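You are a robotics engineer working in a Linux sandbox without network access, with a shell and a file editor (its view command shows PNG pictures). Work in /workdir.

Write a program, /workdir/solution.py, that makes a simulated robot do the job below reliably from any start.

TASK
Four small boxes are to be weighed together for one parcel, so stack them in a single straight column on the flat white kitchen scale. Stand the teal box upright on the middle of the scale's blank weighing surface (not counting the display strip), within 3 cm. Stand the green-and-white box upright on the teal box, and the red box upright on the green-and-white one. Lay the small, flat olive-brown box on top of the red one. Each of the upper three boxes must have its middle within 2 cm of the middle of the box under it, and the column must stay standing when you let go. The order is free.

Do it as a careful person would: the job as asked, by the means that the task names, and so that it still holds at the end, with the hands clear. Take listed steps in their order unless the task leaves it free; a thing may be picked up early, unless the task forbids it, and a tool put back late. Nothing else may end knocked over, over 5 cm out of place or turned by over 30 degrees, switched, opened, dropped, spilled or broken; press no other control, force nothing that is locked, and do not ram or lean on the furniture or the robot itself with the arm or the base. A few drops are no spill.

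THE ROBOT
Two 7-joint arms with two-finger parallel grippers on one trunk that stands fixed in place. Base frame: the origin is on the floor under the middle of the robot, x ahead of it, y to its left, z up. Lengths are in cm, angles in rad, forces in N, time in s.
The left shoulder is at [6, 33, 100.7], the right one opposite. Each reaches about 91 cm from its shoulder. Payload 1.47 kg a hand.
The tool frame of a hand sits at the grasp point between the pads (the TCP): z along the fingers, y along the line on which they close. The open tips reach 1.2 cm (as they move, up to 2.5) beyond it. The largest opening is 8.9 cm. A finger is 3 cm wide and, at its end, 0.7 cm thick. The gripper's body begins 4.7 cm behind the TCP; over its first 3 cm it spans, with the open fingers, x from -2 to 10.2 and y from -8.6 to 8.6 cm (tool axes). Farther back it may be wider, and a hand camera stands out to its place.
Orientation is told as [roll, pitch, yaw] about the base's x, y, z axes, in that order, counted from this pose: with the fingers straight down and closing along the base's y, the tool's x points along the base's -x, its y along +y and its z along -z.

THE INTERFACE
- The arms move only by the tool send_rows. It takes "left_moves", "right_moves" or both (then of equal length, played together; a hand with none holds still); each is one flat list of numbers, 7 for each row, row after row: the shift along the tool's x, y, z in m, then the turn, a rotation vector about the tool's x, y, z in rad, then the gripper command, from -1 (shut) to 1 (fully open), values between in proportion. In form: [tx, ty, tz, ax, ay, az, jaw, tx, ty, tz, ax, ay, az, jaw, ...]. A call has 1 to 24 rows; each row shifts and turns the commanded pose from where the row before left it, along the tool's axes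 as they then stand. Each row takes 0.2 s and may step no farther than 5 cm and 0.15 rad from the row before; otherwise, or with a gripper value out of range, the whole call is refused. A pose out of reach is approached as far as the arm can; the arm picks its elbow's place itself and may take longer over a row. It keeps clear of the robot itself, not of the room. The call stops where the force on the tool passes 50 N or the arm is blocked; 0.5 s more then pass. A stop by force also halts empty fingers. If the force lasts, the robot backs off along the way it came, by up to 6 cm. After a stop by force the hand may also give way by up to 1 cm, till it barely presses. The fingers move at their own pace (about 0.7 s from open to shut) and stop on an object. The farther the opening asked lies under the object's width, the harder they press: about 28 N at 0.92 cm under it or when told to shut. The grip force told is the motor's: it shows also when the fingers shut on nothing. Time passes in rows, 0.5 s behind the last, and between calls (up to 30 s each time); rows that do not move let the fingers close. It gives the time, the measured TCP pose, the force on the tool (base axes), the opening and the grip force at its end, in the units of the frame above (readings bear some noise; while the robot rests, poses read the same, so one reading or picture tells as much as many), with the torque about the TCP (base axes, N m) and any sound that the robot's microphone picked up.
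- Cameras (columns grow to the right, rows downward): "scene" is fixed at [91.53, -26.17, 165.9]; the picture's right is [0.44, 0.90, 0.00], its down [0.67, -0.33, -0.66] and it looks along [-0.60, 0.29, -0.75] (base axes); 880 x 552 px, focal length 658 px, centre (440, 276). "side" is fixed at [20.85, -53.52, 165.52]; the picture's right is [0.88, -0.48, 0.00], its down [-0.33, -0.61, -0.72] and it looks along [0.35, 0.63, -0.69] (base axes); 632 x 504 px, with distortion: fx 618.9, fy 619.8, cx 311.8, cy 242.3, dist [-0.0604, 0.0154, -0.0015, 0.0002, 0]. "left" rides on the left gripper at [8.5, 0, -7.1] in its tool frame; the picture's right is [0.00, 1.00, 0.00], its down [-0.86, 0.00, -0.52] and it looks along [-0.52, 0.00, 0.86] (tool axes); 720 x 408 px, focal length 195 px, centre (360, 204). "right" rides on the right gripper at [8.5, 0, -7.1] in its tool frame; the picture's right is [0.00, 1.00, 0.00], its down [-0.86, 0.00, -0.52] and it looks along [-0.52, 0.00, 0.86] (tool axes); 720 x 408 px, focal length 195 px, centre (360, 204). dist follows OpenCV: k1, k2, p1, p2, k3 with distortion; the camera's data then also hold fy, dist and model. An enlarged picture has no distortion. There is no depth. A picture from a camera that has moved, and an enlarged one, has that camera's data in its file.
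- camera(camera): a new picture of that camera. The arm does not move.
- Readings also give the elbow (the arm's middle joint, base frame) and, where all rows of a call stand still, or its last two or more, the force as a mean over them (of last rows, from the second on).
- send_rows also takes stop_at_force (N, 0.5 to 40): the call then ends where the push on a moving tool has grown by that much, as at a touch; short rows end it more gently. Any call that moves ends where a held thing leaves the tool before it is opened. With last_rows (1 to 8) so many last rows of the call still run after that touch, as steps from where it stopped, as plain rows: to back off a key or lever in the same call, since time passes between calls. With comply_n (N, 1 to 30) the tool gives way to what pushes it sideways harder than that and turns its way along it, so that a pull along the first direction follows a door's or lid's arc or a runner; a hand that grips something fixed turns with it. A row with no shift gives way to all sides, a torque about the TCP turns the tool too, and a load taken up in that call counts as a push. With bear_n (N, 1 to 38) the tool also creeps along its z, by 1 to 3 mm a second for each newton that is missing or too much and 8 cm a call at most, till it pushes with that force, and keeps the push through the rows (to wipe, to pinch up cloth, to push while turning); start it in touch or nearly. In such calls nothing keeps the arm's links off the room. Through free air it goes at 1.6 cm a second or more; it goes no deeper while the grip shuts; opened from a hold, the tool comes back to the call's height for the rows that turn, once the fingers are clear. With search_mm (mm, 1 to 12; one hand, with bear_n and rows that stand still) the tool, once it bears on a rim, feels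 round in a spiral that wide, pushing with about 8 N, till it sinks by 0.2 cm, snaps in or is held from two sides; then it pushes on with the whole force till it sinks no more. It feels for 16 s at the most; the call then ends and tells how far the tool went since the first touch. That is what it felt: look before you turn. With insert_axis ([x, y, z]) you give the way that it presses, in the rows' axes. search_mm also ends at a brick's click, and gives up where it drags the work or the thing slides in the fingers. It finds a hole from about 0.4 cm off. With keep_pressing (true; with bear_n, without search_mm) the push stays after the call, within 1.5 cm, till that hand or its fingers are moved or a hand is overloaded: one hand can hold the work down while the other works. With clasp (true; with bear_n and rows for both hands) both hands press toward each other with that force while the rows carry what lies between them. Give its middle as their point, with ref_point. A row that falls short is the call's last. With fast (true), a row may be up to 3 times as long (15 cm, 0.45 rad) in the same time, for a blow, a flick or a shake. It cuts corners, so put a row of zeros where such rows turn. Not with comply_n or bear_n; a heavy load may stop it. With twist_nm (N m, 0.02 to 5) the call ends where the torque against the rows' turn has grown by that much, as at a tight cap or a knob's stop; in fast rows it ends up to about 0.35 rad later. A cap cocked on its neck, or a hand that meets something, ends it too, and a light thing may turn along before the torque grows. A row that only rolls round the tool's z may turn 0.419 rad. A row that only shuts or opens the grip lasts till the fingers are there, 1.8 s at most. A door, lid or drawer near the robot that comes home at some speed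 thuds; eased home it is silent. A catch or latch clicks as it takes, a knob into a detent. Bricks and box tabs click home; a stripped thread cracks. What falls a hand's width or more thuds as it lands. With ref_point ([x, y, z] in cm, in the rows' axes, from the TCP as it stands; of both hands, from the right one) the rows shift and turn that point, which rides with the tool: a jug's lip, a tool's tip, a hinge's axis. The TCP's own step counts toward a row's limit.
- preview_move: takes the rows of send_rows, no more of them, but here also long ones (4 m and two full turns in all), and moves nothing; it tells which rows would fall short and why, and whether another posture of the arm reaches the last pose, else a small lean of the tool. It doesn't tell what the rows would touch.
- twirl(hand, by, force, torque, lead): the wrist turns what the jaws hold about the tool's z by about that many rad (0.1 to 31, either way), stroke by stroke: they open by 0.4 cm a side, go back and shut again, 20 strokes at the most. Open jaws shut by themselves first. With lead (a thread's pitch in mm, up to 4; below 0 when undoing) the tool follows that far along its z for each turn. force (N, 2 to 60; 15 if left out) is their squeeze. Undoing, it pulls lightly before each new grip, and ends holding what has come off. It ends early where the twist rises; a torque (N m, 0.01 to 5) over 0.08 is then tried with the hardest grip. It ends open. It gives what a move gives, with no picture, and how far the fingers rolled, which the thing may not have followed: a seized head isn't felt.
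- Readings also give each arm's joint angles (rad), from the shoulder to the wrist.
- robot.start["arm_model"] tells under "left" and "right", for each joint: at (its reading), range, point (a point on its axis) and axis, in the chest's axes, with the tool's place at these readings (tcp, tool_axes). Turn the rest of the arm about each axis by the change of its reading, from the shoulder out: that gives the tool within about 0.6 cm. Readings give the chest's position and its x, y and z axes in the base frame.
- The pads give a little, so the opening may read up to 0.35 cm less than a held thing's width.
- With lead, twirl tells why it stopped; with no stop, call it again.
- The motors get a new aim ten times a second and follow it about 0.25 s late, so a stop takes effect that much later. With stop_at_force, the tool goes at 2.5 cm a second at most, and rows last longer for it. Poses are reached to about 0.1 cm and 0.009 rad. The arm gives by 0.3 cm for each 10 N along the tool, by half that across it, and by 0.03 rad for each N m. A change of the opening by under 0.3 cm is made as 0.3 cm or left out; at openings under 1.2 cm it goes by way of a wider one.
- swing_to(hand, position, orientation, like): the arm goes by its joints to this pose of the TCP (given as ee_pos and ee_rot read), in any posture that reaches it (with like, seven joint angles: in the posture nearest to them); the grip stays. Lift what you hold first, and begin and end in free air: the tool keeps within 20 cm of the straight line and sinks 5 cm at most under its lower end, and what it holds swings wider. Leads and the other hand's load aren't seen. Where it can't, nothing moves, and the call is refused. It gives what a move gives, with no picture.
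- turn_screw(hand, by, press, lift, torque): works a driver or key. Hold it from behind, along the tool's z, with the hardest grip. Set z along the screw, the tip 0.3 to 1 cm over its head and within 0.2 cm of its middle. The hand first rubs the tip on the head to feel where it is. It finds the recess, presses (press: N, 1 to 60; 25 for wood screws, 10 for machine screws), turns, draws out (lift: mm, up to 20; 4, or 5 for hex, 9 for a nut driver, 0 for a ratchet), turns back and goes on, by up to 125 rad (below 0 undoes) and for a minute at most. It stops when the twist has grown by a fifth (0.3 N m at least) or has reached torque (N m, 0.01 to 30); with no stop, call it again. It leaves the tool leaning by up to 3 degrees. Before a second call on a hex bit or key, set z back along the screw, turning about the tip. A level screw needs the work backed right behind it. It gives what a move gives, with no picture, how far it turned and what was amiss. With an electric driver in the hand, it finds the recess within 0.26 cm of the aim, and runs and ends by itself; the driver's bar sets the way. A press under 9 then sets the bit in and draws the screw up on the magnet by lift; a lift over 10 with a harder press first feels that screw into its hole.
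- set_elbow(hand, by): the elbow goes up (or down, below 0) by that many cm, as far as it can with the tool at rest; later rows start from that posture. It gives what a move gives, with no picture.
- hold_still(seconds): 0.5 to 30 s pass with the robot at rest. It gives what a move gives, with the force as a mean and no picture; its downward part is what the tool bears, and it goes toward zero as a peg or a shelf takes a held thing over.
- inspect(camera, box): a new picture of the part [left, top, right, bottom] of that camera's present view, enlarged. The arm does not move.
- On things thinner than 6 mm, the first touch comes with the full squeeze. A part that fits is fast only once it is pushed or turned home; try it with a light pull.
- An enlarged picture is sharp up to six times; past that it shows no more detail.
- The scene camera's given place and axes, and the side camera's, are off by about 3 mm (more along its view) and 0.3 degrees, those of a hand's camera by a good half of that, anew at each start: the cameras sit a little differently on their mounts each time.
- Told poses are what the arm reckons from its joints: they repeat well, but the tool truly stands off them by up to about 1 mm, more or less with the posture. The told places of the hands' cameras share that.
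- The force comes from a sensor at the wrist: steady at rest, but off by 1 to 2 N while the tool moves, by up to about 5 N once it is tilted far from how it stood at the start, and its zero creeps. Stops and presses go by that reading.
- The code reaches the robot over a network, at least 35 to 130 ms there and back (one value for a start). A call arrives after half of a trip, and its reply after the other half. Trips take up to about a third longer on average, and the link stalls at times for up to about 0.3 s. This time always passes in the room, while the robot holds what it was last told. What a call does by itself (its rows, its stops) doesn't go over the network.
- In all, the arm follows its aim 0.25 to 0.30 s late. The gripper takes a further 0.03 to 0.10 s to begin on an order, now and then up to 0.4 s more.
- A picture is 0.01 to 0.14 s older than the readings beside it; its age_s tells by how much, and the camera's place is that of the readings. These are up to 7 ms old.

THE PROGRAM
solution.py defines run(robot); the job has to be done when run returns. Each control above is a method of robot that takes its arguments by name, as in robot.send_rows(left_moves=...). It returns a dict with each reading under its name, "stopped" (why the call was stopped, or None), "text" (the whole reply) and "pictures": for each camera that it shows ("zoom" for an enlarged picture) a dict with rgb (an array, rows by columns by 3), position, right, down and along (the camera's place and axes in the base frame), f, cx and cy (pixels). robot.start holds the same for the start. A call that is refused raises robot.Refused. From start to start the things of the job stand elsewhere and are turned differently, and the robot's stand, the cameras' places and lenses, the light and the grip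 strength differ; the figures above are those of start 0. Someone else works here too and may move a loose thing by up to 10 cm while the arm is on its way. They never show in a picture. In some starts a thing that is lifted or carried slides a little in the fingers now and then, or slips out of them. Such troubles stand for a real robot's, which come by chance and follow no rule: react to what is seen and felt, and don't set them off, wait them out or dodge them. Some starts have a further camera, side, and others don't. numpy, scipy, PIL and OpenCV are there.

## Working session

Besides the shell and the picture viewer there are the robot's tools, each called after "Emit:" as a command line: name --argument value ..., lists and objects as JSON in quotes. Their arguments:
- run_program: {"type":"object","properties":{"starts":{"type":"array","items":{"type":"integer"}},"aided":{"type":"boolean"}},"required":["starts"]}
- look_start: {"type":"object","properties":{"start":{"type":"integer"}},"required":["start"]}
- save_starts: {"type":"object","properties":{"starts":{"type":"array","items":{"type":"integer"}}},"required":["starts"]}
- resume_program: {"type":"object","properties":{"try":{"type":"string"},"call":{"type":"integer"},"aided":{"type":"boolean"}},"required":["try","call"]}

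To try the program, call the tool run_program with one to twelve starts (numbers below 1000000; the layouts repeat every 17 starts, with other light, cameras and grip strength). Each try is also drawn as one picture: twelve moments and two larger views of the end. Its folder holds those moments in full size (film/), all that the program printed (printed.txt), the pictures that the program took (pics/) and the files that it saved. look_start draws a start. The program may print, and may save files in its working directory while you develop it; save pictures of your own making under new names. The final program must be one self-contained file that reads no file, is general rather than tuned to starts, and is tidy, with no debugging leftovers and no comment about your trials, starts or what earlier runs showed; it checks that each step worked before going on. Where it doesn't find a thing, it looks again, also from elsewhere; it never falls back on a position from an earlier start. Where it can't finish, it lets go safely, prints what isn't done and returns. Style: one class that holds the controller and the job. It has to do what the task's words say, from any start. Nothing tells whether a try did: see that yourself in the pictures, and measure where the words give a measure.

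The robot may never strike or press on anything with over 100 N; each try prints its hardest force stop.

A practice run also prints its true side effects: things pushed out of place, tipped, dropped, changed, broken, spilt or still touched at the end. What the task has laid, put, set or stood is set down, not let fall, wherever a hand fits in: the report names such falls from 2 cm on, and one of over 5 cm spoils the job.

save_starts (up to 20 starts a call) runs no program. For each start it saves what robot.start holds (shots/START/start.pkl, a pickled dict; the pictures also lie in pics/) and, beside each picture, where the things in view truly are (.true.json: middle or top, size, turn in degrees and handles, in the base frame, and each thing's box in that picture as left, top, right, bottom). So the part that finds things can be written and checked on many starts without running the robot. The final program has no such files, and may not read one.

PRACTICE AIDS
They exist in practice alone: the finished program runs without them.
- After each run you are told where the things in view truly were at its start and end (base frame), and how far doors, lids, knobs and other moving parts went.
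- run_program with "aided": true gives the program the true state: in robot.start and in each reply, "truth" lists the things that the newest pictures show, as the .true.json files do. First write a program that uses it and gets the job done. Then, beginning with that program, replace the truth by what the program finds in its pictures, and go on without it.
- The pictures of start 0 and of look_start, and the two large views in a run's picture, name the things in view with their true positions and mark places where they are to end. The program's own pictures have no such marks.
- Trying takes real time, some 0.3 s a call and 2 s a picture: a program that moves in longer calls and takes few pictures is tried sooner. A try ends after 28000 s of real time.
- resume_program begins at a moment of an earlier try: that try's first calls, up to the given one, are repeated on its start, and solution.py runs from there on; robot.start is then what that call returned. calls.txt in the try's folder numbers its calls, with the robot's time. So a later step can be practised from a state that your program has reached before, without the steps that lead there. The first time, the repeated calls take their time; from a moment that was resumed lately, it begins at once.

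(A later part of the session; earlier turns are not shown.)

```bash
cd /workdir; sed -n 830,1210p dev/src.py
```

```text
    # ------------------------------------------------------------------ planning

    def grips(self, name, pose, leans, tipped=False):
        """Tool poses in the box's axes that close on two opposite walls, with the opening's width."""
        half, up = SIZE[name] / 2, up_axis(pose)
        for k, sign, lean in itertools.product(range(3), (1, -1), np.radians(leans)):
            width, y = SIZE[name][k], sign * np.eye(3)[k]
            if up[k] or width > WIDEST_GRIP:
                continue
            z = turn(y, lean) @ -up
            x = np.cross(y, z)
            back = np.abs(z) @ half - PALM + (2.2 - 1.2 * min(abs(lean) / 0.6, 1))
            # The fingertips stay off the ground, also when the box has been tipped by a quarter turn.
            for ground in [up] + [turn(y, np.sign(lean) * np.pi / 2) @ up] * tipped:
                lowest = self.finger_reach(width) * -(z @ ground) + 1.6 * abs(x @ ground)
                back = max(back, (lowest + 0.6 - np.abs(ground) @ half) / -(z @ ground))
            yield Record(pose=make_pose(np.c_[x, y, z], -back * z), width=width, lean=lean, axis=y,
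                         cost=(lean / 0.6) ** 2 * (1 if lean > 0 else 2) + (1.5 if k != 1 else 0))

    def visit(self, hand, name, pose, grip, boxes):
        """The cost of taking or leaving a box at a pose, and the opening to do it with."""
        tool = pose @ grip.pose
        if np.isinf(self.strain(hand, np.array([tool, shifted(tool, 3 * Z)]))).any():
            return np.inf, None
        blocks = self.blocks(name, boxes)
        options = []
        for spare in (2.6, 1.4):
            opening = min(grip.width + spare, FULL_OPENING)
            centres, radii = self.outline(hand, np.array([shifted(tool, k * Z) for k in (0, 2, 4, 7)]), opening)
            foot = pose[2, 3] - half_height(name, pose)
            beside = [(at, half) for at, half in blocks if at[2, 3] + np.abs(at[2, :3]) @ half > foot + 0.5]
            room = self.room(centres, radii, beside + self.snags).min()
            if room < 0.1 or (centres[0, :, 2] - radii).min() < foot + 0.2:
                continue
            low = centres[0][centres[0, :, 2] - radii < self.counter + 5]
            clutter = 1.0 * (self.clutter_distance(low) < 0.5).sum() / 4 if len(low) else 0
            options.append((2 * max(1.2 - room, 0) + clutter + (0.6 if spare < 2 else 0), opening))
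        if not options:
            return np.inf, None
        cost, opening = min(options)
        load = Record(name=name, pose=np.linalg.inv(grip.pose))
        hovers = [self.above(hand, tool, opening, None, blocks + [(pose, SIZE[name] / 2)]),
                  self.above(hand, tool, grip.width, load, blocks)]
        return cost + self.strain(hand, np.array([tool] + hovers)).max(), opening

    def pickups(self, name, boxes, leans, tipped=False):
        """The ways to take a box from where it is."""
        found = []
        for hand, grip in itertools.product(HANDS, self.grips(name, boxes[name], leans, tipped)):
            cost, opening = self.visit(hand, name, boxes[name], grip, boxes)
            if np.isfinite(cost):
                found.append(Record(hand=hand, name=name, grip=grip, opening=opening, cost=cost + grip.cost))
        return sorted(found, key=lambda pickup: pickup.cost)

    def transfers(self, pickups, goals, boxes, stacking):
        """Each pickup joined with each of the poses (with their costs) that it can bring the box to."""
        found = []
        for pickup in pickups:
            for goal, extra in goals:
                cost, opening = self.visit(pickup.hand, pickup.name, goal, pickup.grip, boxes)
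                if np.isfinite(cost):
                    found.append(Record(**{**vars(pickup), "cost": pickup.cost + cost + extra},
                                        goal=goal, release=opening, stacking=stacking))
        return sorted(found, key=lambda move: move.cost)

    def stacking_moves(self, name, boxes, goal, pickups=None):
        if boxes[name][2, 2] < 0.7:
            return []
        if pickups is None:
            pickups = self.pickups(name, boxes, (0, 12, 24, 32, 40, -12))
        return self.transfers(pickups, [(goal, 0), (goal @ make_pose(turn(Z, np.pi), 0), 0)], boxes, True)

    def choose_column_yaw(self):
        """Turn the column so that all the boxes can be brought to it with the least strain."""
        yaws = np.arctan2(self.scale[1, 0], self.scale[0, 0]) + np.radians(np.arange(0, 180, 15))
        costs = np.where(np.arange(len(yaws)) % 6, 0.5, 0.0)
        for level, name in enumerate(ORDER):
            waiting = {other: self.boxes[other] for other in ORDER[level:]}
            pickups = self.pickups(name, waiting, (0, 12, 24, 32, 40))
            for k, yaw in enumerate(yaws):
                column, top = {}, self.scale[:3, 3]
                for other in ORDER[:level + 1]:
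                    column[other] = make_pose(turn(Z, yaw), top + SIZE[other][2] / 2 * Z)
                    top = top + SIZE[other][2] * Z
                moves = self.stacking_moves(name, {**column, **waiting}, column[name], pickups)
                costs[k] += min([move.cost for move in moves] + [10])
        self.column_yaw = yaws[costs.argmin()]

    @staticmethod
    def tips_needed(name, pose):
        """How many quarter turns in the fingers it takes to get a box upright."""
        up = up_axis(pose)
        if up[2]:
            return 0 if up[2] > 0 else 2
        return 1 if up[0] or SIZE[name][0] <= WIDEST_GRIP else 2

    def free_spots(self, name):
        """Bare places on the counter, with their costs: the nearer to both arms, the better."""
        hull = cv2.convexHull(np.array(self.footholds, np.float32))
        points = self.plane(self.counter + 0.5, 2.0).reshape(-1, 3)
        inside = np.array([cv2.pointPolygonTest(hull, (x, y), True) for x, y, _ in points.tolist()])
        room = np.minimum(self.clutter_distance(points), self.room(points[:, None], 0, self.blocks(name)))
        reach = np.max([np.linalg.norm(points[:, :2] - arm.shoulder[:2], axis=1) for arm in self.arms.values()], 0)
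        costs = (0.4 * np.maximum(10 - room, 0) + 0.15 * np.maximum(reach - 58, 0) + 0.2 * np.maximum(-inside, 0)
                 + 0.02 * np.linalg.norm(points[:, :2] - self.boxes[name][:2, 3], axis=1))
        costs[(room < 5.5) | (inside < -8)] = np.inf
        spots = []
        while len(spots) < 4 and np.isfinite(costs.min()):
            spots.append((points[costs.argmin(), :2], costs.min()))
            costs[np.linalg.norm(points[:, :2] - spots[-1][0], axis=1) < 5] = np.inf
        return spots

    def counter_poses(self, name, rotation, spots):
        poses = []
        for (spot, cost), yaw in itertools.product(spots, np.radians(np.arange(0, 360, 30))):
            pose = make_pose(turn(Z, yaw) @ rotation, [*spot, 0])
            poses.append((shifted(pose, (self.counter + half_height(name, pose)) * Z), cost + 0.1 * abs(wrap(yaw))))
        return poses

    def counter_moves(self, name, tipping):
        """Moves that put a box on a free spot, either as it is or a quarter turn nearer to upright."""
        spots, level, moves = self.free_spots(name), levelled(self.boxes[name]), []
        leans = (45, 55, -45, -35) if tipping else (0, 12, 24, 32, 40, -12)
        for pickup in self.pickups(name, self.boxes, leans, tipping):
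            tip = make_pose(turn(pickup.grip.axis, -np.sign(pickup.grip.lean) * np.pi / 2 * tipping), 0)
            if self.tips_needed(name, level @ tip) <= self.tips_needed(name, level) - tipping and len(moves) < 60:
                goals = self.counter_poses(name, (level @ tip)[:3, :3], spots)
                moves += self.transfers([pickup], goals, self.boxes, False)
        return sorted(moves, key=lambda move: move.cost)

    def onward_cost(self, move):
        """What it will cost to go on with a box from where a move leaves it."""
        boxes = {**self.boxes, move.name: move.goal}
        if self.tips_needed(move.name, move.goal):
            needed = self.tips_needed(move.name, move.goal)
            ways = [p for p in self.pickups(move.name, boxes, (45, 55, -45, -35), True) if needed > self.tips_needed(
                move.name, move.goal @ make_pose(turn(p.grip.axis, -np.sign(p.grip.lean) * np.pi / 2), 0))]
        else:
            ways = self.stacking_moves(move.name, boxes, self.place_in_column(move.name))
        return min([way.cost for way in ways] + [20])

    def next_moves(self):
        """What may be done next, the best first."""
        name = ORDER[self.levels_built()]
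        goal = self.place_in_column(name)
        obstacles = self.resting_on(name) + self.in_the_way(name, goal, 1.0)
        if obstacles:
            return self.counter_moves(max(obstacles, key=lambda other: self.boxes[other][2, 3]), False)
        moves = self.stacking_moves(name, self.boxes, goal)
        if moves:
            return moves
        for tipping in (True, False) if self.tips_needed(name, self.boxes[name]) else (False,):
            moves = self.counter_moves(name, tipping)[:24]
            if moves:
                return sorted(moves, key=lambda move: move.cost + self.onward_cost(move))
        crowding = self.in_the_way(name, self.boxes[name], 6.0) + self.in_the_way(name, goal, 6.0)
        return [move for other in crowding if other not in ORDER[:self.levels_built()]
                for move in self.counter_moves(other, False)[:4]]

    def rehearse(self, move):
        """Whether the robot itself finds every part of a move in reach."""
        hand, load = move.hand, Record(name=move.name, pose=np.linalg.inv(move.grip.pose))
        take, leave = self.boxes[move.name] @ move.grip.pose, move.goal @ move.grip.pose
        blocks = self.blocks(move.name)
        hover = self.above(hand, take, move.opening)
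        lifted, arrived = (self.above(hand, tool, move.grip.width, load, blocks) for tool in (take, leave))
        clear = self.above(hand, leave, move.release, None, blocks + [(move.goal, SIZE[move.name] / 2)])
        there = self.route(hand, self.aim[hand], hover, move.opening, None)[0]
        across = self.route(hand, lifted, arrived, move.grip.width, None)[0]

        def thinned(path):
            return [path[k] for k in np.unique(np.linspace(0, len(path) - 1, 9).round().astype(int))]

        return self.reachable(hand, thinned(there) + [take, lifted] + thinned(across) + [leave, clear])

    def choose_move(self):
        for move in self.next_moves()[:12]:
            self.park(self.other(move.hand))
            if self.rehearse(move):
                return move
        raise RuntimeError(f"no way found to bring the {ORDER[self.levels_built()]} box to its place")

    # ------------------------------------------------------------------ taking and setting down

    def holding(self):
        hand = self.load.hand
        return (self.readings[hand + "_gripper_width"] > self.load.width - SQUEEZE + 0.2
                and self.readings[hand + "_grasp_force"] > 2.0)

    def withdraw(self, hand):
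        self.follow(hand, [self.above(hand, self.aim[hand])], 2.5)

    def take(self, move):
        """Go over the box, make sure of it from near, and grip it."""
        hand, name = move.hand, move.name
        planned = self.boxes[name]
        self.set_jaws(hand, move.opening)
        hover = self.above(hand, shifted(planned @ move.grip.pose, 7 * Z))
        if np.isinf(self.strain(hand, hover[None])[0]):
            hover = self.above(hand, planned @ move.grip.pose)
        if not self.travel(hand, hover):
            return False
        built = self.levels_built()
        views = self.look([hand])
        if name in self.unseen or self.levels_built() != built or differ(planned, self.boxes[name], 1.8, 0.25):
            print(f"The {name} box is not as it was last seen; planning again.")
            return False
        self.gauge_counter(name, views, 1.0)
        if np.isinf(self.visit(hand, name, self.boxes[name], move.grip, self.boxes)[0]):
            return False
        tool = self.boxes[name] @ move.grip.pose
        self.follow(hand, [self.above(hand, tool)], 2.0)
        if not self.follow(hand, [tool], 0.5, force=4.0) and self.aim[hand][2, 3] > tool[2, 3] + 0.6:
            print(f"The fingers met something on the way down to the {name} box.")
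            tips = apply(self.aim[hand], self.hand_spheres(move.opening)[:4, :3])
            self.snags += [(make_pose(np.eye(3), tip - 0.6 * Z), np.full(3, 0.1)) for tip in tips]
            self.withdraw(hand)
            return False
        expected = np.linalg.inv(self.aim[hand]) @ self.boxes[name]
        seen = self.held_pose(self.photograph(hand), hand, name, expected)
        if seen is None or differ(seen, expected, 1.5, 0.3):
            print(f"The {name} box is not between the fingers.")
            self.withdraw(hand)
            return False
        self.set_jaws(hand, move.grip.width - SQUEEZE)
        self.load = Record(hand=hand, name=name, pose=np.linalg.inv(move.grip.pose), width=move.grip.width)
        if not self.holding() or self.readings[hand + "_gripper_width"] > move.grip.width + 0.4:
            print(f"The grip on the {name} box did not take.")
            self.load = None
            self.set_jaws(hand, move.opening)
            self.withdraw(hand)
            self.unsettled.add(name)
            return False
        self.load.pose = np.linalg.inv(self.tcp(hand)) @ self.boxes[name]
        self.load.pose = self.squared(self.load.pose)
        self.snags = []
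        return True

    @staticmethod
    def squared(pose):
        """A box's pose in the tool's axes once the pads have centred it and turned it square."""
        across = pose[:3, np.abs(pose[1, :3]).argmax()]
        across = across * np.sign(across[1])
        return nudged(pose, np.r_[0, -pose[1, 3], 0, unit(np.cross(across, Y)) * np.arccos(min(across[1], 1))])

    def check_load(self, view):
        """See whether the held box has slid in the fingers, and allow for it."""
        load = self.load
        seen = self.held_pose(view, load.hand, load.name, load.pose)
        if seen is None or not differ(seen, load.pose, 0.45, 0.045):
            return False
        print(f"The {load.name} box has slid in the fingers; allowing for it.")
        load.pose = seen
        return True

    def destination(self, move):
        """The tool's pose that sets the held box down where the move wants it."""
        goal = move.goal
        if move.stacking:
            goal = self.place_in_column(move.name)
            if goal[:3, 0] @ move.goal[:3, 0] < 0:
                goal = goal @ make_pose(turn(Z, np.pi), 0)
        return goal @ np.linalg.inv(self.load.pose)

    def touch_down(self, hand, tool):
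        """Lower the held box till it bears; the height of the touch over the expected one."""
        if self.follow(hand, [shifted(tool, 0.9 * Z)], 0.4, force=3.0):
            if self.follow(hand, [shifted(tool, -1.2 * Z)], 0.1, force=2.5):
                return None
        return self.aim[hand][2, 3] - tool[2, 3]

    def deliver(self, move):
        """Carry the held box to its place and set it down. False if it is still held or lost."""
        hand, name = move.hand, move.name
        if not self.follow(hand, [self.above(hand, self.aim[hand], load=self.load)], 2.0) and not self.holding():
            return False
        for _ in range(6):
            tool = self.destination(move)
            arrived = self.travel(hand, self.above(hand, tool, load=self.load))
            if not self.holding():
                return False
            if not arrived:
                continue
            self.check_load(self.look([hand])[0])
            if move.stacking and self.levels_built() < ORDER.index(name):
                print("The column has changed.")
                return False
            if differ(self.destination(move), tool, 1.5, 0.2):
                continue
            tool = self.destination(move)
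            self.follow(hand, [self.above(hand, tool, load=self.load)], 1.0)
            early = self.touch_down(hand, tool)
            if not self.holding():
                return False
            self.check_load(self.photograph(hand))
            error = twist_between(self.tcp(hand), self.destination(move))
            if (early is not None and np.hypot(*error[:2]) < 0.7 and abs(error[2]) < 0.8
                    and np.linalg.norm(error[3:]) < 0.06):
                self.release(move.release)
                return True
            print(f"The {name} box does not sit right; lifting it to try again.")
            self.follow(hand, [self.above(hand, self.aim[hand], load=self.load)], 1.5)
        return False

    def release(self, opening):
        hand, name = self.load.hand, self.load.name
        pose = levelled(self.tcp(hand) @ self.load.pose)
        drops = self.supports(name, pose[:3, 3]) + half_height(name, pose) - pose[2, 3]
        self.boxes[name] = shifted(pose, drops[np.abs(drops).argmin()] * Z)
        self.load = None
        self.set_jaws(hand, opening)
        self.withdraw(hand)

    def put_aside(self):
        """Set the held box down on a free spot of the counter, else where it came from."""
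        load = self.load
        grip = Record(pose=np.linalg.inv(load.pose), width=load.width)
        pickup = Record(hand=load.hand, name=load.name, grip=grip, cost=0)
        home = self.boxes[load.name]
        goals = self.counter_poses(load.name, levelled(home)[:3, :3], self.free_spots(load.name)) + [(home, 5)]
        for move in self.transfers([pickup], goals, self.boxes, False)[:3]:
            if self.deliver(move) or not self.holding():
                return
        if self.follow(load.hand, [shifted(self.aim[load.hand], -30 * Z)], 0.4, force=3.0):
            raise RuntimeError(f"found nothing to set the {load.name} box down on")
        self.release(min(load.width + 2, FULL_OPENING))

    def recover(self):
        """After a slip: get the hand clear, and find out how everything lies now."""
        hand, name = self.load.hand, self.load.name
        print(f"The {name} box has slipped out of the fingers.")
        self.boxes[name] = self.tcp(hand) @ self.load.pose
        self.load = None
        self.set_jaws(hand, min(self.opening[hand] + 3, FULL_OPENING))
        self.follow(hand, [shifted(self.aim[hand], 3 * Z)], 2.0)
        self.readings = self.robot.hold_still(seconds=1.0)
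        del self.boxes[name]
        self.unsettled.add(name)
        self.survey(self.look(HANDS), ORDER)

    # ------------------------------------------------------------------ the job

    def build(self):
        views = [self.digest(*shown) for shown in self.robot.start["pictures"].items()]
        self.take_in(views)
        self.map_clutter(self.survey(views, ORDER))
        self.footholds = [pose[:2, 3] for pose in self.boxes.values()]
        self.footholds += list(apply(self.scale, lattice([-7, 10], [-7, 7], [0]))[:, :2])
        for _ in range(MOST_MOVES):
            if self.levels_built() == len(ORDER):
                for hand in HANDS:
                    self.park(hand)
                self.survey(self.look([], self.boxes["green"][:3, 3]), ORDER)
                if self.levels_built() == len(ORDER):
                    return
            if self.levels_built() == 0:
                self.choose_column_yaw()
            move = self.choose_move()
            if self.take(move) and not self.deliver(move):
                if self.holding():
                    self.put_aside()
                if self.load:
                    self.recover()
            self.survey(self.look([move.hand]), ORDER[self.levels_built():][:1])
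        raise RuntimeError("too many attempts")

    def run(self):
        try:
            self.build()
            print("Done: the four boxes stand in one column on the scale.")
        except (RuntimeError, self.robot.Refused) as trouble:
            print("Cannot finish:", trouble)
            print("Not in place:", ", ".join(ORDER[self.levels_built():]) or "none, but not confirmed")
            if self.load and self.holding():
                self.put_aside()
            for hand in HANDS:
                self.park(hand)


def run(robot):
    Stacker(robot).run()
```

```bash
cd /workdir; for f in dev/shim.py dev/mk.sh dev/ov.py dev/fallen.py dev/t_fall.py dev/t_plan.py dev/data.py dev/slides.py dev/tr.sh; do echo "#### $f"; cat $f; done; ls runs
```

```text
#### dev/shim.py


# ---------------------------------------------------------------- development shim
import pickle as _pickle, time as _time, traceback as _tb, builtins as _b
np.set_printoptions(precision=2, suppress=True, linewidth=200)
_LOG = []
def _log(*a):
    _LOG.append(" ".join(str(x) for x in a))
def print(*a):
    _log("PRINT", *a); _b.print(*a)

class _Proxy:
    def __init__(self, robot):
        self._r = robot; self.start = robot.start; self.Refused = robot.Refused; self.n = 0
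        self.truth = robot.start.get("truth"); self.replies = []; self.clock = 0
    def __getattr__(self, name):
        fn = getattr(self._r, name)
        def call(**k):
            self.n += 1
            try:
                r = fn(**k)
            except self.Refused as e:
                _log(self.n, name, "REFUSED", e); raise
            if r.get("truth"): self.truth = r["truth"]
            self.clock = r.get("clock", self.clock)
            if name == "preview_move":
                _log(self.n, name, r["text"][:260].replace("\n", " "))
            elif name in ("camera", "inspect"):
                _log(self.n, name, k, "t=%s" % r.get("clock"))
                self.replies.append((self.n, name, k, r))
            else:
                hs = [h for h in HANDS if h + "_moves" in k or k.get("hand") == h] or HANDS
                for h in hs:
                    _log(self.n, name, h, len(k.get(h + "_moves", [])) // 7, {a: b for a, b in k.items() if not a.endswith("_moves")},
                         "t=%s" % r.get("clock"), *[np.array(r[h + x]) for x in ("_ee_pos", "_ee_rot", "_contact_force", "_gripper_width", "_grasp_force")],
                         "STOP " + str(r["stopped"]) if r["stopped"] else "", r.get("sound", ""))
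                    if r["stopped"] or "sound" in r["text"] or "heard" in r["text"]: _log("    TEXT", r["text"][:400].replace("\n", " | "))
            return r
        return call

def _show(p):
    return "%s up%s yaw%.0f" % (p[:3, 3], p[2, :3], np.degrees(np.arctan2(p[1, 0], p[0, 0])))

class _Dev(Stacker):
    def take_in(self, views):
        t = _time.process_time()
        super().take_in(views)
        _log("  SEEN counter %.2f" % self.counter, "scale", None if self.scale is None else _show(self.scale), "unseen", self.unseen, "built", self.levels_built(), "cpu %.1f" % (_time.process_time() - t))
        for n, p in self.boxes.items(): _log("     ", n, _show(p))
        tr = self.robot.truth
        if tr:
            for x in (tr["things"] if isinstance(tr, dict) else tr):
                if "box" in x["name"]: _log("      TRUE", x["name"], x.get("centre"), x.get("yaw"), {k: v for k, v in x.items() if k not in ("name", "centre", "yaw", "box", "size", "box_px")})
    def choose_move(self):
        t = _time.process_time()
        m = super().choose_move()
        _log("  MOVE", m.name, m.hand, "lean %.0f w %.1f open %.1f rel %.1f cost %.1f" % (np.degrees(m.grip.lean), m.grip.width, m.opening, m.release, m.cost), "stack" if m.stacking else "counter", _show(m.goal), "cpu %.1f" % (_time.process_time() - t))
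        return m
    def held_pose(self, view, hand, name, expected):
        s = super().held_pose(view, hand, name, expected)
        _log("  HELD", name, None if s is None else twist_between(expected, s), None if s is None else "%.2f" % self.match(name, view, (self.tcp(hand) @ s)[None])[0])
        return expected if BYPASS else s
    def find_counter(self, views):
        super().find_counter(views)
        if BYPASS: self.counter, self.counter_weight = 92.0, 1000.0
    def photograph(self, camera, around=None):
        v = super().photograph(camera, around)
        self.robot.replies[-1] += (dict(load=self.load and dict(vars(self.load)), boxes=dict(self.boxes), opening=dict(self.opening), readings={k: x for k, x in self.readings.items() if k not in ("pictures", "arm_model")}),)
        return v
    def deliver(self, move):
        self.photograph(move.hand)
        return super().deliver(move)
BYPASS = True
SQUEEZE = 1.0
MOST_MOVES = 6

def run(robot):
    proxy = _Proxy(robot)
    try:
        _Dev(proxy).run()
    except Exception:
        _log(_tb.format_exc()); _b.print(_tb.format_exc()[-900:])
    _b.print("clock", proxy.clock, "calls", proxy.n)
    open("trace.txt", "w").write("\n".join(_LOG) + "\n")
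    _pickle.dump((proxy.start, proxy.replies), open("replies.pkl", "wb"))
#### dev/mk.sh
#!/bin/sh
cd /workdir
if [ "$1" = clean ]; then cp dev/src.py solution.py; else cat dev/src.py dev/shim.py > solution.py; fi
python3 -m py_compile solution.py && echo built
#### dev/ov.py
import pickle,sys,importlib,numpy as np,cv2
sys.path.insert(0,'/workdir/dev')
import src
from src import *
np.set_printoptions(precision=2,suppress=True,linewidth=200)
def loadrun(run):
    start,reps=pickle.load(open(f'/workdir/runs/{run}/replies.pkl','rb'))
    o=Stacker(Record(start=start)); o.counter=92.0; o.counter_weight=1000
    return o,start,{x[0]:x for x in reps}
def pic(x): return list(x[3]['pictures'].values())[0]
def rect(p):
    rgb=p['rgb']
    if p.get('dist') is not None:
        f,cx,cy=p['f'],p['cx'],p['cy']
        rgb=cv2.undistort(rgb,np.array([[f,0,cx-.5],[0,p.get('fy',f),cy-.5],[0,0,1]]),np.asarray(p['dist'],float),None,np.array([[f,0,cx-.5],[0,f,cy-.5],[0,0,1]]))
    return rgb
def proj(v,P):
    l=(np.asarray(P)-v.origin)@v.axes.T; return v.f*l[...,:2]/np.maximum(l[...,2:],1e-3)+v.centre-0.5
def crop(p,v,name,poses,centre,size=360,span=9,mask=True):
    c=proj(v,centre); d=((centre-v.origin)@v.axes[2]); k=size/2/(span*v.f/max(d,5))
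    M=np.array([[k,0,size/2-k*c[0]],[0,k,size/2-k*c[1]]])
    im=cv2.warpAffine(np.ascontiguousarray(rect(p)[...,::-1]),M,(size,size),flags=cv2.INTER_CUBIC)
    if mask:
        for pa in v.patches[name]:
            for q in proj(v,v.origin+pa.outline*10)@M[:,:2].T+M[:,2]:
                if (abs(q)<2000).all(): cv2.circle(im,tuple(int(round(a)) for a in q),1,(255,0,255),-1)
    for pose,col in poses:
        C=lattice(*[(-.5,.5)]*3); q=proj(v,apply(pose,C*SIZE[name]))@M[:,:2].T+M[:,2]
        for i in range(8):
            for j in range(i):
                if np.abs(C[i]-C[j]).sum()==1: cv2.line(im,tuple(np.clip(q[i],-3e3,3e3).round().astype(int).tolist()),tuple(np.clip(q[j],-3e3,3e3).round().astype(int).tolist()),col,1,cv2.LINE_AA)
        t=proj(v,apply(pose,[0,0,SIZE[name][2]/2]))@M[:,:2].T+M[:,2]; cv2.circle(im,tuple(np.clip(t,-3e3,3e3).round().astype(int).tolist()),4,col,1)
    return im
def sheet(ims,out,cols=4):
    ims=list(ims)
    while len(ims)%cols: ims.append(np.zeros_like(ims[0]))
    cv2.imwrite(out,np.vstack([np.hstack(ims[i:i+cols]) for i in range(0,len(ims),cols)]))
KEY={'teal':'jar','green':'jelly','red':'jelly','olive':'tooth'}
def truth_near(r,name,near):
    c=[x for x in r['truth'] if x['name'].startswith(KEY[name])]
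    return min(c,key=lambda x:np.linalg.norm(np.array(x['centre'])-near)) if c else None
def tpose(x): return make_pose(turn(Z,np.radians(x['yaw'])),x['centre'])

def cam(p):
    return 'left' if p['rgb'].shape[0]==408 else 'scene'
def dig(o,p): return o.digest(cam(p),p)
def yaw(p): return np.degrees(np.arctan2(p[1,0],p[0,0]))
#### dev/fallen.py
from ov import *
import glob
def cases(pattern='009_*'):
    for d in sorted(glob.glob('/workdir/runs/'+pattern)):
        run=d.split('/')[-1]
        o,start,R=loadrun(run)
        tagged=[x for x in R.values() if 'target' in x[4]]
        allt=[t for x in tagged for t in x[3]['truth'] if 'box' in t['name']]
        for name in ORDER:
            xs=[x for x in tagged if x[4]['target']==name]
            near=xs[-1][4]['boxes'][name][:3,3]
            t=truth_near({'truth':allt},name,near)
            yield Record(run=run,o=o,start=start,name=name,pics=[pic(x) for x in xs],truth=t,full=[pic(R[min(x[0] for x in tagged)-k]) for k in (1,2)])
#### dev/t_fall.py
import sys,time; sys.path.insert(0,'/workdir/dev')
from fallen import *
ims=[];bad=0
for c in cases(*sys.argv[1:]):
    o=c.o; 
    if o.scale is None: o.update_scale([dig(o,p) for p in c.start['pictures'].values()])
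    views=[dig(o,p) for p in c.pics]; t=time.time()
    f=o.search_fallen(c.name,views)
    if f is None: print(c.run,c.name,'NONE'); continue
    e=f.pose[:3,3]-c.truth['centre']; tilt=np.degrees(np.arccos(f.pose[2,2]))
    flag=np.linalg.norm(e)>0.7 or abs(tilt-c.truth['tilt'])>6
    print(c.run[-3:],f'{c.name:6}',e,f"tilt {tilt:.0f}/{c.truth['tilt']}",f.matches,np.array(o.misfit)*10,f'{time.time()-t:.1f}s','<<<<' if flag else '')
    im=crop(c.pics[0],views[0],c.name,[(f.pose,(0,255,255))],f.pose[:3,3],size=200,span=7.5,mask=False); cv2.putText(im,c.run[-3:],(2,14),0,0.5,(0,0,255),1); ims.append(im)
sheet(ims,'/workdir/dev/m0.png',8)
#### dev/t_plan.py
import sys,time; sys.path.insert(0,'dev')
import data
from src import *
np.set_printoptions(precision=2,suppress=True,linewidth=200)
ids=list(map(int,sys.argv[1:])) or range(17)
for i in ids:
    s,tr=data.load(i); o=Stacker(Record(start=s)); t=time.time()
    views=[o.digest(p) for p in s['pictures'].values()]
    o.take_in(views); o.map_clutter(views); t1=time.time()
    err=[np.abs(o.boxes[n][:3,3]-tr[n][:3,3]).max() for n in ORDER]
    o.choose_column_yaw(); t2=time.time()
    out=[]
    for n in ORDER:
        mv=o.stacking_moves(n,o.boxes,o.place_in_column(n))
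        if mv:
            m=mv[0]; out.append(f'{n}:{m.hand[0]} {np.degrees(m.grip.lean):.0f} w{m.grip.width} o{m.opening:.1f} c{m.cost:.1f} ({len(mv)})')
        else: out.append(f'{n}: NONE')
        o.boxes[n]=o.place_in_column(n)
    print(i,f'counter {o.counter:.2f} yaw {np.degrees(o.column_yaw):.0f}',np.array(err),o.unseen,' | '.join(out),f'{t1-t:.1f} {t2-t1:.1f} {time.time()-t2:.1f}')
#### dev/data.py
import pickle, json, glob, numpy as np
from scipy.spatial.transform import Rotation as Rot
def T(p,yaw):
    M=np.eye(4); M[:3,:3]=Rot.from_euler('z',yaw,degrees=True).as_matrix(); M[:3,3]=p; return M
def load(i):
    s=pickle.load(open(f'/workdir/shots/{i}/start.pkl','rb'))
    tr={}
    for t in json.load(open(f'/workdir/shots/{i}/pics/000_scene.true.json'))['things']:
        n=t['name']
        if n=='jar lid box': tr['teal']=T(t['centre'],t['yaw'])
        if n=='toothpick box': tr['olive']=T(t['centre'],t['yaw'])
        if n=='jelly powder box': tr['red' if abs(t['yaw'])<45 else 'green']=T(t['centre'],t['yaw'])
        if n=='kitchen scale pan': tr['pan']=T(t['top'],t['yaw']-90)
    return s,tr
SIZE=dict(teal=(7.5,4,7.5),green=(8.5,3,7),red=(8.5,3,7),olive=(7.5,4.5,2.5))
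#### dev/slides.py
import pickle,glob,numpy as np,sys
sys.path.insert(0,'dev')
from src import *
np.set_printoptions(precision=1,suppress=True,linewidth=200)
for d in sorted(glob.glob('runs/'+sys.argv[1]+'*')):
    start,reps=pickle.load(open(d+'/replies.pkl','rb'))
    print(d)
    last=None
    for n,name,k,r,st in reps:
        L=st['load']
        if not L or k['camera']!=L['hand']: continue
        h=L['hand']; rd=st['readings']
        T=make_pose(Rotation.from_euler('xyz',rd[h+'_ee_rot']).as_matrix()@TOOL_AT_ZERO,rd[h+'_ee_pos'])
        e=(T@L['pose'])[:3,3]
        tr=r['truth']; tr=tr['things'] if isinstance(tr,dict) else tr
        key={'teal':'jar','green':'jelly','red':'jelly','olive':'tooth'}[L['name']]
        c=[x for x in tr if x['name'].startswith(key)]
        if not c: print(n,'none'); continue
        x=min(c,key=lambda x:np.linalg.norm(np.array(x['centre'])-e))
        dv=np.array(x['centre'])-e
        line=f"{L['name']} {h[0]} base{dv} tool{dv@T[:3,:3]} tilt {x['tilt']} w {rd[h+'_gripper_width']} F {rd[h+'_grasp_force']}"
        if last is None or last[0]!=L['name'] or np.linalg.norm(last[1]-dv@T[:3,:3])>0.25 or abs(last[2]-x['tilt'])>1: print('  ',n,rd['clock'],line)
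        last=(L['name'],dv@T[:3,:3],x['tilt'])
#### dev/tr.sh
#!/bin/sh
# usage: tr.sh RUN FROM TO   (call numbers)
awk -v a=$2 -v b=$3 '{ if ($1 ~ /^[0-9]+$/) n=$1; if (n>=a && n<=b) print }' /workdir/runs/$1/trace.txt | grep -v "TEXT clock\|every row is in reach\|camera {'camera': 's" | sed "s/{'tilt': /tilt /; s/'foot_top_z'://; s/jelly powder box/jelly/; s/send_rows //; s/'stop_at_force'/F/" | cut -c1-${4:-200}
002_start0
003_start0
006_start1
007_start1
007_start2
007_start3
007_start4
007_start5
007_start6
008_start2
008_start3
008_start4
008_start6
009_start101
009_start102
009_start103
009_start104
009_start105
009_start106
009_start107
009_start108
009_start109
009_start110
009_start111
009_start112
```

View /workdir/dev/m0.png

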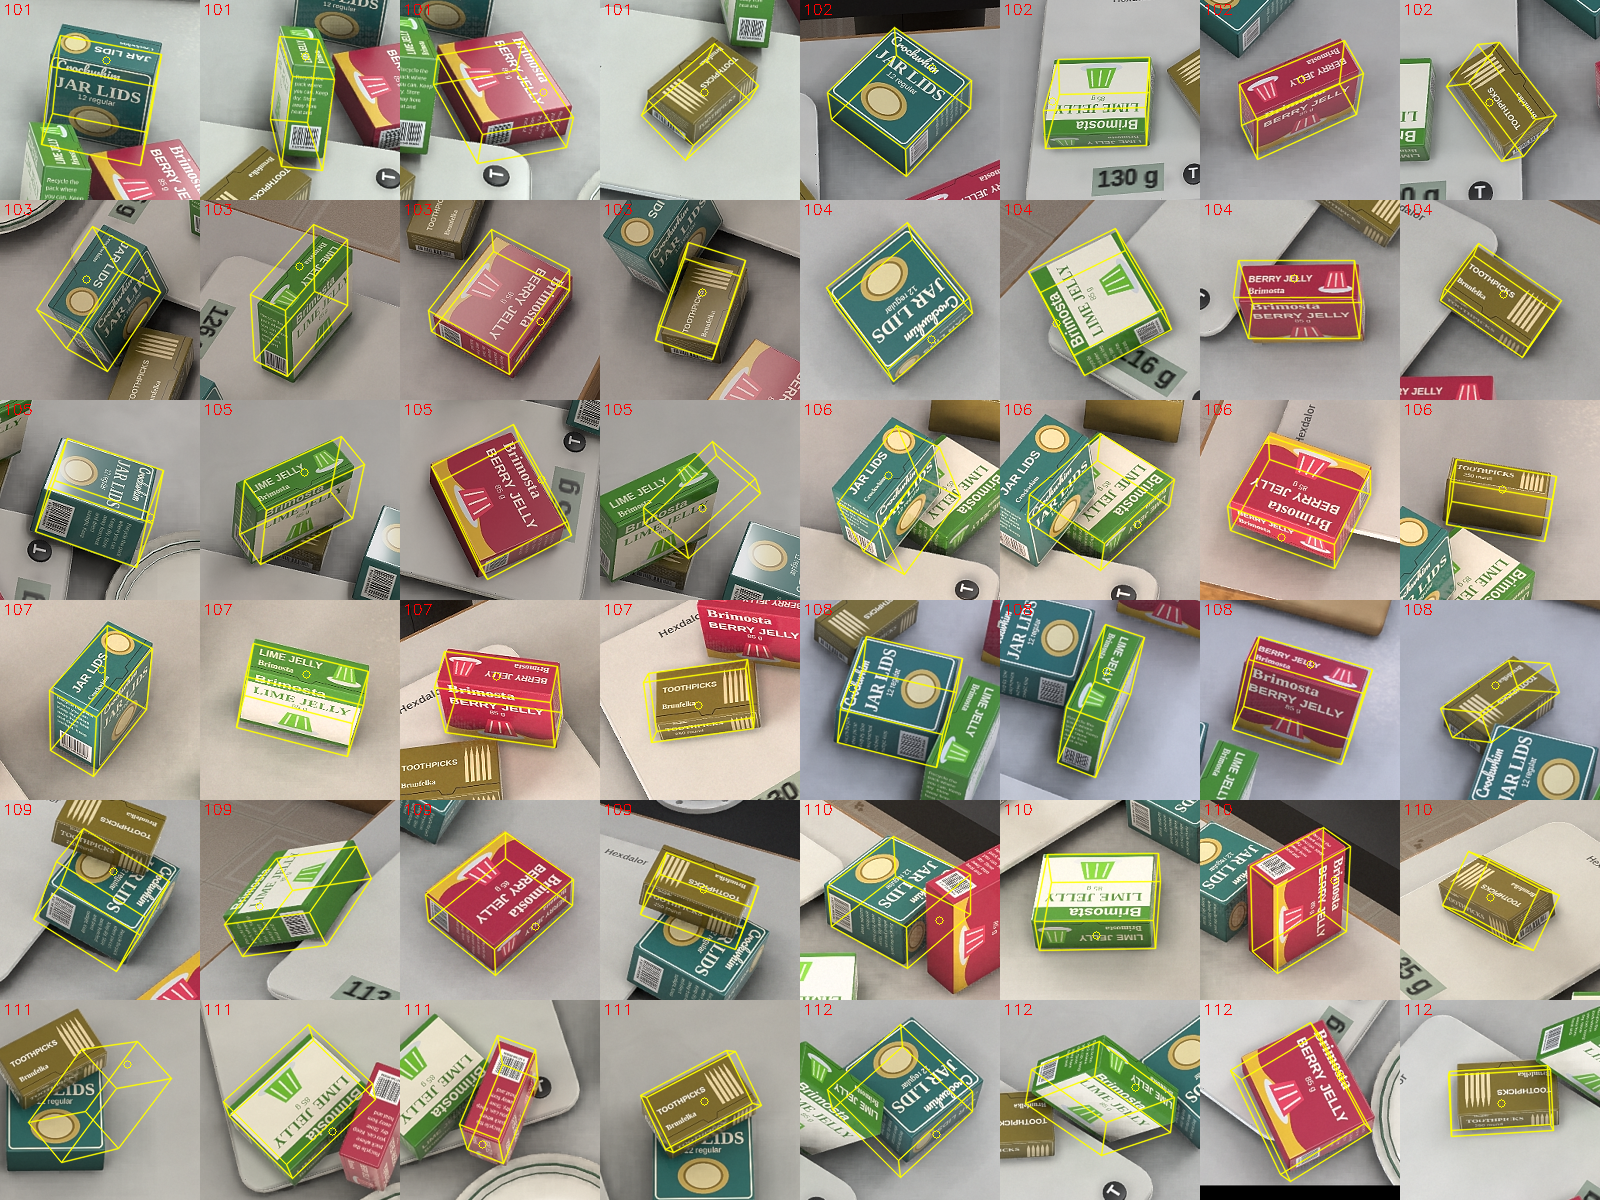

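View /workdir/start0/pics/000_scene.png

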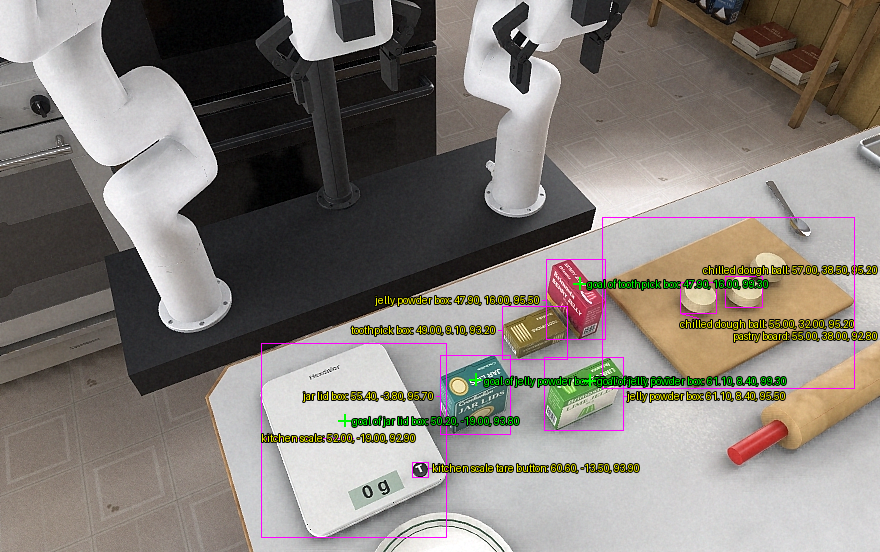

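```bash
cd /workdir; cat dev/collect.py; time python3 dev/t_fall.py
```

```text
# ---- data collection: drop boxes at random, photograph them
CAMERA = np.array([8.5, 0, -7.1]); SIGHT = np.array([-0.52, 0, 0.86])
SQUEEZE = 0.9
class _Collect(_Dev):
    def viewpoints(self, place):
        found = []
        for hand, heading, lean, distance in itertools.product(HANDS, np.radians(range(0, 360, 45)), (0, 0.5), (22, 32)):
            toward = unit((place - self.arms[hand].shoulder) * [1, 1, 0])
            rotation = turn(np.cross(toward, Z), lean) @ turn(Z, heading) @ CAMERA_AHEAD
            tool = self.above(hand, make_pose(rotation, place - rotation @ (CAMERA + distance * SIGHT)), FULL_OPENING)
            eye = apply(tool, CAMERA)
            cost = self.strain(hand, tool[None])[0] + lean + np.linalg.norm(eye - place) / 20
            if np.isfinite(cost): found.append(Record(hand=hand, tool=tool, eye=eye, cost=cost))
        return sorted(found, key=lambda f: f.cost)
    def true_place(self, name):
        key = {'teal': 'jar', 'green': 'jelly', 'red': 'jelly', 'olive': 'tooth'}[name]
        c = [np.array(x['centre']) for x in self.robot.truth if x['name'].startswith(key)]
        return min(c, key=lambda p: np.linalg.norm(p - self.boxes[name][:3, 3])) if c else self.boxes[name][:3, 3]
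    def build(self):
        rng = np.random.default_rng(int(abs(self.robot.start['pictures']['scene']['position'][0]) * 1000))
        views = [self.digest(picture) for picture in self.robot.start["pictures"].values()]
        self.take_in(views); self.map_clutter(views)
        self.footholds = [pose[:2, 3] for pose in self.boxes.values()]
        s = self.scale[:3, 3]
        spots = [s + [rng.uniform(-3, 5), rng.uniform(7, 10), 0], s + [rng.uniform(-2, 2), rng.uniform(-3, 0), 0], s + [rng.uniform(-2, 6), rng.uniform(15, 22), 0], s + [rng.uniform(0, 8), rng.uniform(10, 20), 0]]
        for name, spot in zip(rng.permutation(ORDER), spots):
            name = str(name)
            ok = False
            for pick in self.pickups(name, self.boxes, (0, 12, 24, 32, 40))[:3]:
                self.park(self.other(pick.hand))
                ok = self.take(pick)
                if ok: break
            if not ok: continue
            h = pick.hand
            self.follow(h, [self.above(h, self.aim[h], load=self.load)], 2.0)
            for _ in range(40):
                tool = make_pose(turn(Z, rng.uniform(-3.2, 3.2)) @ turn(X, rng.uniform(-0.9, 0.9)) @ turn(Y, rng.uniform(-1.0, 0.6)) @ CAMERA_AHEAD, spot)
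                tool = shifted(self.above(h, tool, load=self.load), rng.uniform(0, 4) * Z)
                if self.strain(h, tool[None])[0] < 1 and self.holding() and self.travel(h, tool): break
            self.boxes[name] = make_pose(np.eye(3), np.r_[self.aim[h][:2, 3], 96]); self.load = None
            self.set_jaws(h, 8.9); self.robot.hold_still(seconds=1.0)
            self.follow(h, [shifted(self.aim[h], 3 * Z)], 2.0)
            self.photograph(h); self.boxes[name][:3, 3] = self.true_place(name)
        for h in HANDS: self.park(h)
        _log("DATA")
        for c in self.fixed_cameras: self.photograph(c)
        for name in ORDER:
            place = self.true_place(name); self.boxes[name][:3, 3] = place
            for c in self.fixed_cameras: self.photograph(c, place); self.robot.replies[-1][4]['target'] = name
        for name in ORDER:
            place = self.boxes[name][:3, 3]; eyes = []
            for v in self.viewpoints(place):
                if len(eyes) < 2 and all(unit(v.eye - place) @ unit(e - place) < 0.8 for e in eyes):
                    self.park(self.other(v.hand)); self.set_jaws(v.hand, 8.9)
                    if self.travel(v.hand, v.tool):
                        self.photograph(v.hand); self.robot.replies[-1][4]['target'] = name; eyes.append(v.eye)
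_Dev = _Collect
101 teal   [ 0.06 -0.05  0.05] tilt 0/0 [0.65 0.81 0.64 0.73] [2.93 4.36 4.29 3.59] 0.5s 
101 green  [ 0.06  0.06 -0.11] tilt 22/22 [0.74 0.69 0.97 0.93] [1.77 2.61] 0.6s 
101 red    [ 7.16  4.39 -3.4 ] tilt 90/22 [0.73 0.92 0.78 0.9 ] [1.91 3.31] 0.6s <<<<
101 olive  [-0.11 -0.05 -0.19] tilt 16/0 [0.83 0.98 0.99 0.98] [2.34 3.05] 0.5s <<<<
102 teal   [-0.17 -0.15  0.  ] tilt 90/90 [0.96 0.86 0.81 0.93] [1.55 3.34 3.02 3.33] 0.5s 
102 green  [ 4.46  1.86 10.42] tilt 83/90 [0.47 0.03 0.2  0.07] [4.07 3.78] 0.9s <<<<
102 red    [ 0.12 -0.07  0.  ] tilt 0/0 [0.98 0.96 0.98 0.85] [1.73 2.73] 0.5s 
102 olive  [ 0.13 -0.32  0.62] tilt 45/0 [0.99 0.99 0.97 1.  ] [1.81 2.38] 0.5s <<<<
103 teal   [ 0.14  0.38 -0.86] tilt 17/16 [0.69 0.95 0.51 0.92] [2.7  4.24 4.34 3.18] 0.6s <<<<
103 green  [-0.02 -0.05  0.  ] tilt 0/0 [0.7  0.94 0.83 0.99] [1.64 2.98] 0.7s 
103 red    [-0.06 -0.02  0.  ] tilt 90/90 [0.88 0.85 0.86 0.83] [1.8  3.23] 0.6s 
103 olive  [-0.05 -0.12  0.21] tilt 14/0 [0.9  0.95 0.99 0.94] [2.39 3.28] 0.5s <<<<
104 teal   [-0.04  0.06  0.  ] tilt 90/90 [0.88 0.78 0.63 0.81] [2.63 4.07 3.82 4.08] 0.6s 
104 green  [ 0.06 -0.07  0.  ] tilt 90/90 [0.68 0.5  0.69 0.14] [1.5  2.71] 0.9s 
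104 red    [ 0.02 -0.36  0.  ] tilt 0/0 [0.95 0.86 0.99 1.  ] [1.77 2.55] 0.5s 
104 olive  [-0.19  0.09 -0.33] tilt 18/16 [1.   0.99 1.   0.99] [1.54 2.21] 0.5s 
105 teal   [-0.24  0.19 -0.9 ] tilt 90/90 [0.84 0.77 0.79 0.38] [3.04 4.31 4.49 4.17] 0.5s <<<<
105 green  [-0.07 -0.05 -0.07] tilt 0/0 [0.8  0.89 1.   0.87] [1.52 2.1 ] 0.7s 
105 red    [-0.27 -0.08  0.3 ] tilt 75/90 [0.86 0.97 0.89 0.78] [1.49 3.02] 0.5s <<<<
105 olive  [1.1  1.54 2.43] tilt 64/0 [0.04 0.6  0.02 0.27] [4.13 3.85] 0.6s <<<<
106 teal   [ 0.82  0.29 -0.8 ] tilt 21/14 [0.71 0.69 0.52 0.96] [3.28 3.99 4.15 4.49] 0.5s <<<<
106 green  [-0.01 -0.06  0.  ] tilt 90/90 [0.56 0.75 0.6  0.12] [1.53 3.1 ] 1.1s 
106 red    [-0.2  -0.33  0.  ] tilt 90/90 [0.88 0.92 0.8  0.79] [1.34 3.24] 0.6s 
106 olive  [0.13 0.06 0.05] tilt 90/90 [0.99 1.   0.91 1.  ] [1.68 1.65] 0.6s 
107 teal   [-0.01 -0.06  0.05] tilt 0/0 [0.79 0.87 0.82 0.73] [2.48 2.98 3.96 3.94] 0.6s 
107 green  [ 0.01 -0.05  0.  ] tilt 0/0 [0.75 0.79 1.   1.  ] [1.4  2.09] 0.9s 
107 red    [-0.44  0.25 -0.25] tilt 6/0 [0.98 0.77 0.97 0.82] [1.48 2.53] 0.5s 
107 olive  [-0.19 -0.22  0.63] tilt 48/0 [0.98 0.2  0.91 0.98] [2.24 2.81] 0.6s <<<<
108 teal   [ 0.15 -0.06  0.  ] tilt 90/90 [0.91 0.99 0.83 0.65] [2.06 3.37 3.78 3.41] 0.6s 
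108 green  [-0.01 -0.13  0.  ] tilt 0/0 [0.98 0.91 0.99 0.99] [1.   2.08] 0.7s 
108 red    [ 0.   -0.18 -0.  ] tilt 7/0 [0.89 0.97 0.83 0.95] [1.38 2.7 ] 0.5s <<<<
108 olive  [-0.34  0.16  0.3 ] tilt 32/0 [0.97 0.92 1.   1.  ] [2.23 2.82] 0.7s <<<<
109 teal   [ 0.82 -0.37  0.11] tilt 22/105 [0.64 0.6  0.53 0.48] [3.34 3.96 4.82 4.42] 0.6s <<<<
109 green  [-0.2   0.11 -0.34] tilt 105/105 [0.64 0.61 0.58 0.64] [2.47 2.68] 0.9s 
109 red    [-0.01  0.08  0.  ] tilt 90/90 [0.96 0.89 0.98 0.87] [1.36 2.79] 0.6s 
109 olive  [-0.12  0.2  -0.57] tilt 17/15 [0.9  0.91 0.89 0.9 ] [1.7  2.36] 0.5s 
110 teal   [0.   0.18 0.  ] tilt 90/90 [0.69 0.99 0.66 0.96] [2.14 3.91 3.46 3.86] 0.6s 
110 green  [-0.04 -0.05  0.  ] tilt 90/90 [0.81 0.67 0.58 0.59] [1.7  2.51] 1.1s 
110 red    [-0.12  0.11  0.05] tilt 90/90 [0.87 0.81 0.84 0.88] [1.67 3.28] 0.5s 
110 olive  [0.1  0.18 0.27] tilt 44/0 [0.97 0.91 1.   0.95] [2.15 2.83] 0.5s <<<<
111 teal   [2.48 2.8  4.88] tilt 43/90 [0.29 0.63 0.05 0.35] [4.4  4.74 5.43 5.04] 0.6s <<<<
111 green  [ 0.02 -0.12  0.  ] tilt 90/90 [0.47 0.35 0.5  0.49] [2.47 3.13] 1.1s 
111 red    [ 0.12 -0.15 -0.  ] tilt 97/96 [0.7  0.8  0.52 0.96] [1.63 3.6 ] 0.5s 
111 olive  [0.36 0.05 0.43] tilt 32/0 [0.94 0.93 0.92 0.7 ] [2.18 2.9 ] 0.5s <<<<
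112 teal   [-0.06 -0.23 -0.32] tilt 91/90 [0.55 0.98 0.69 0.6 ] [2.6  3.54 4.06 3.54] 0.6s 
112 green  [ 0.14 -0.11  0.03] tilt 45/45 [0.64 0.95 0.99 0.78] [1.38 2.53] 0.6s 
112 red    [-0.02 -0.07  0.27] tilt 75/90 [0.79 0.96 0.89 0.78] [1.77 2.99] 0.6s <<<<
112 olive  [-0.13 -0.08  0.32] tilt 38/0 [0.93 0.56 0.71 0.99] [2.85 3.6 ] 0.5s <<<<
real	0m37.718s
user	0m37.439s
sys	0m0.639s
```

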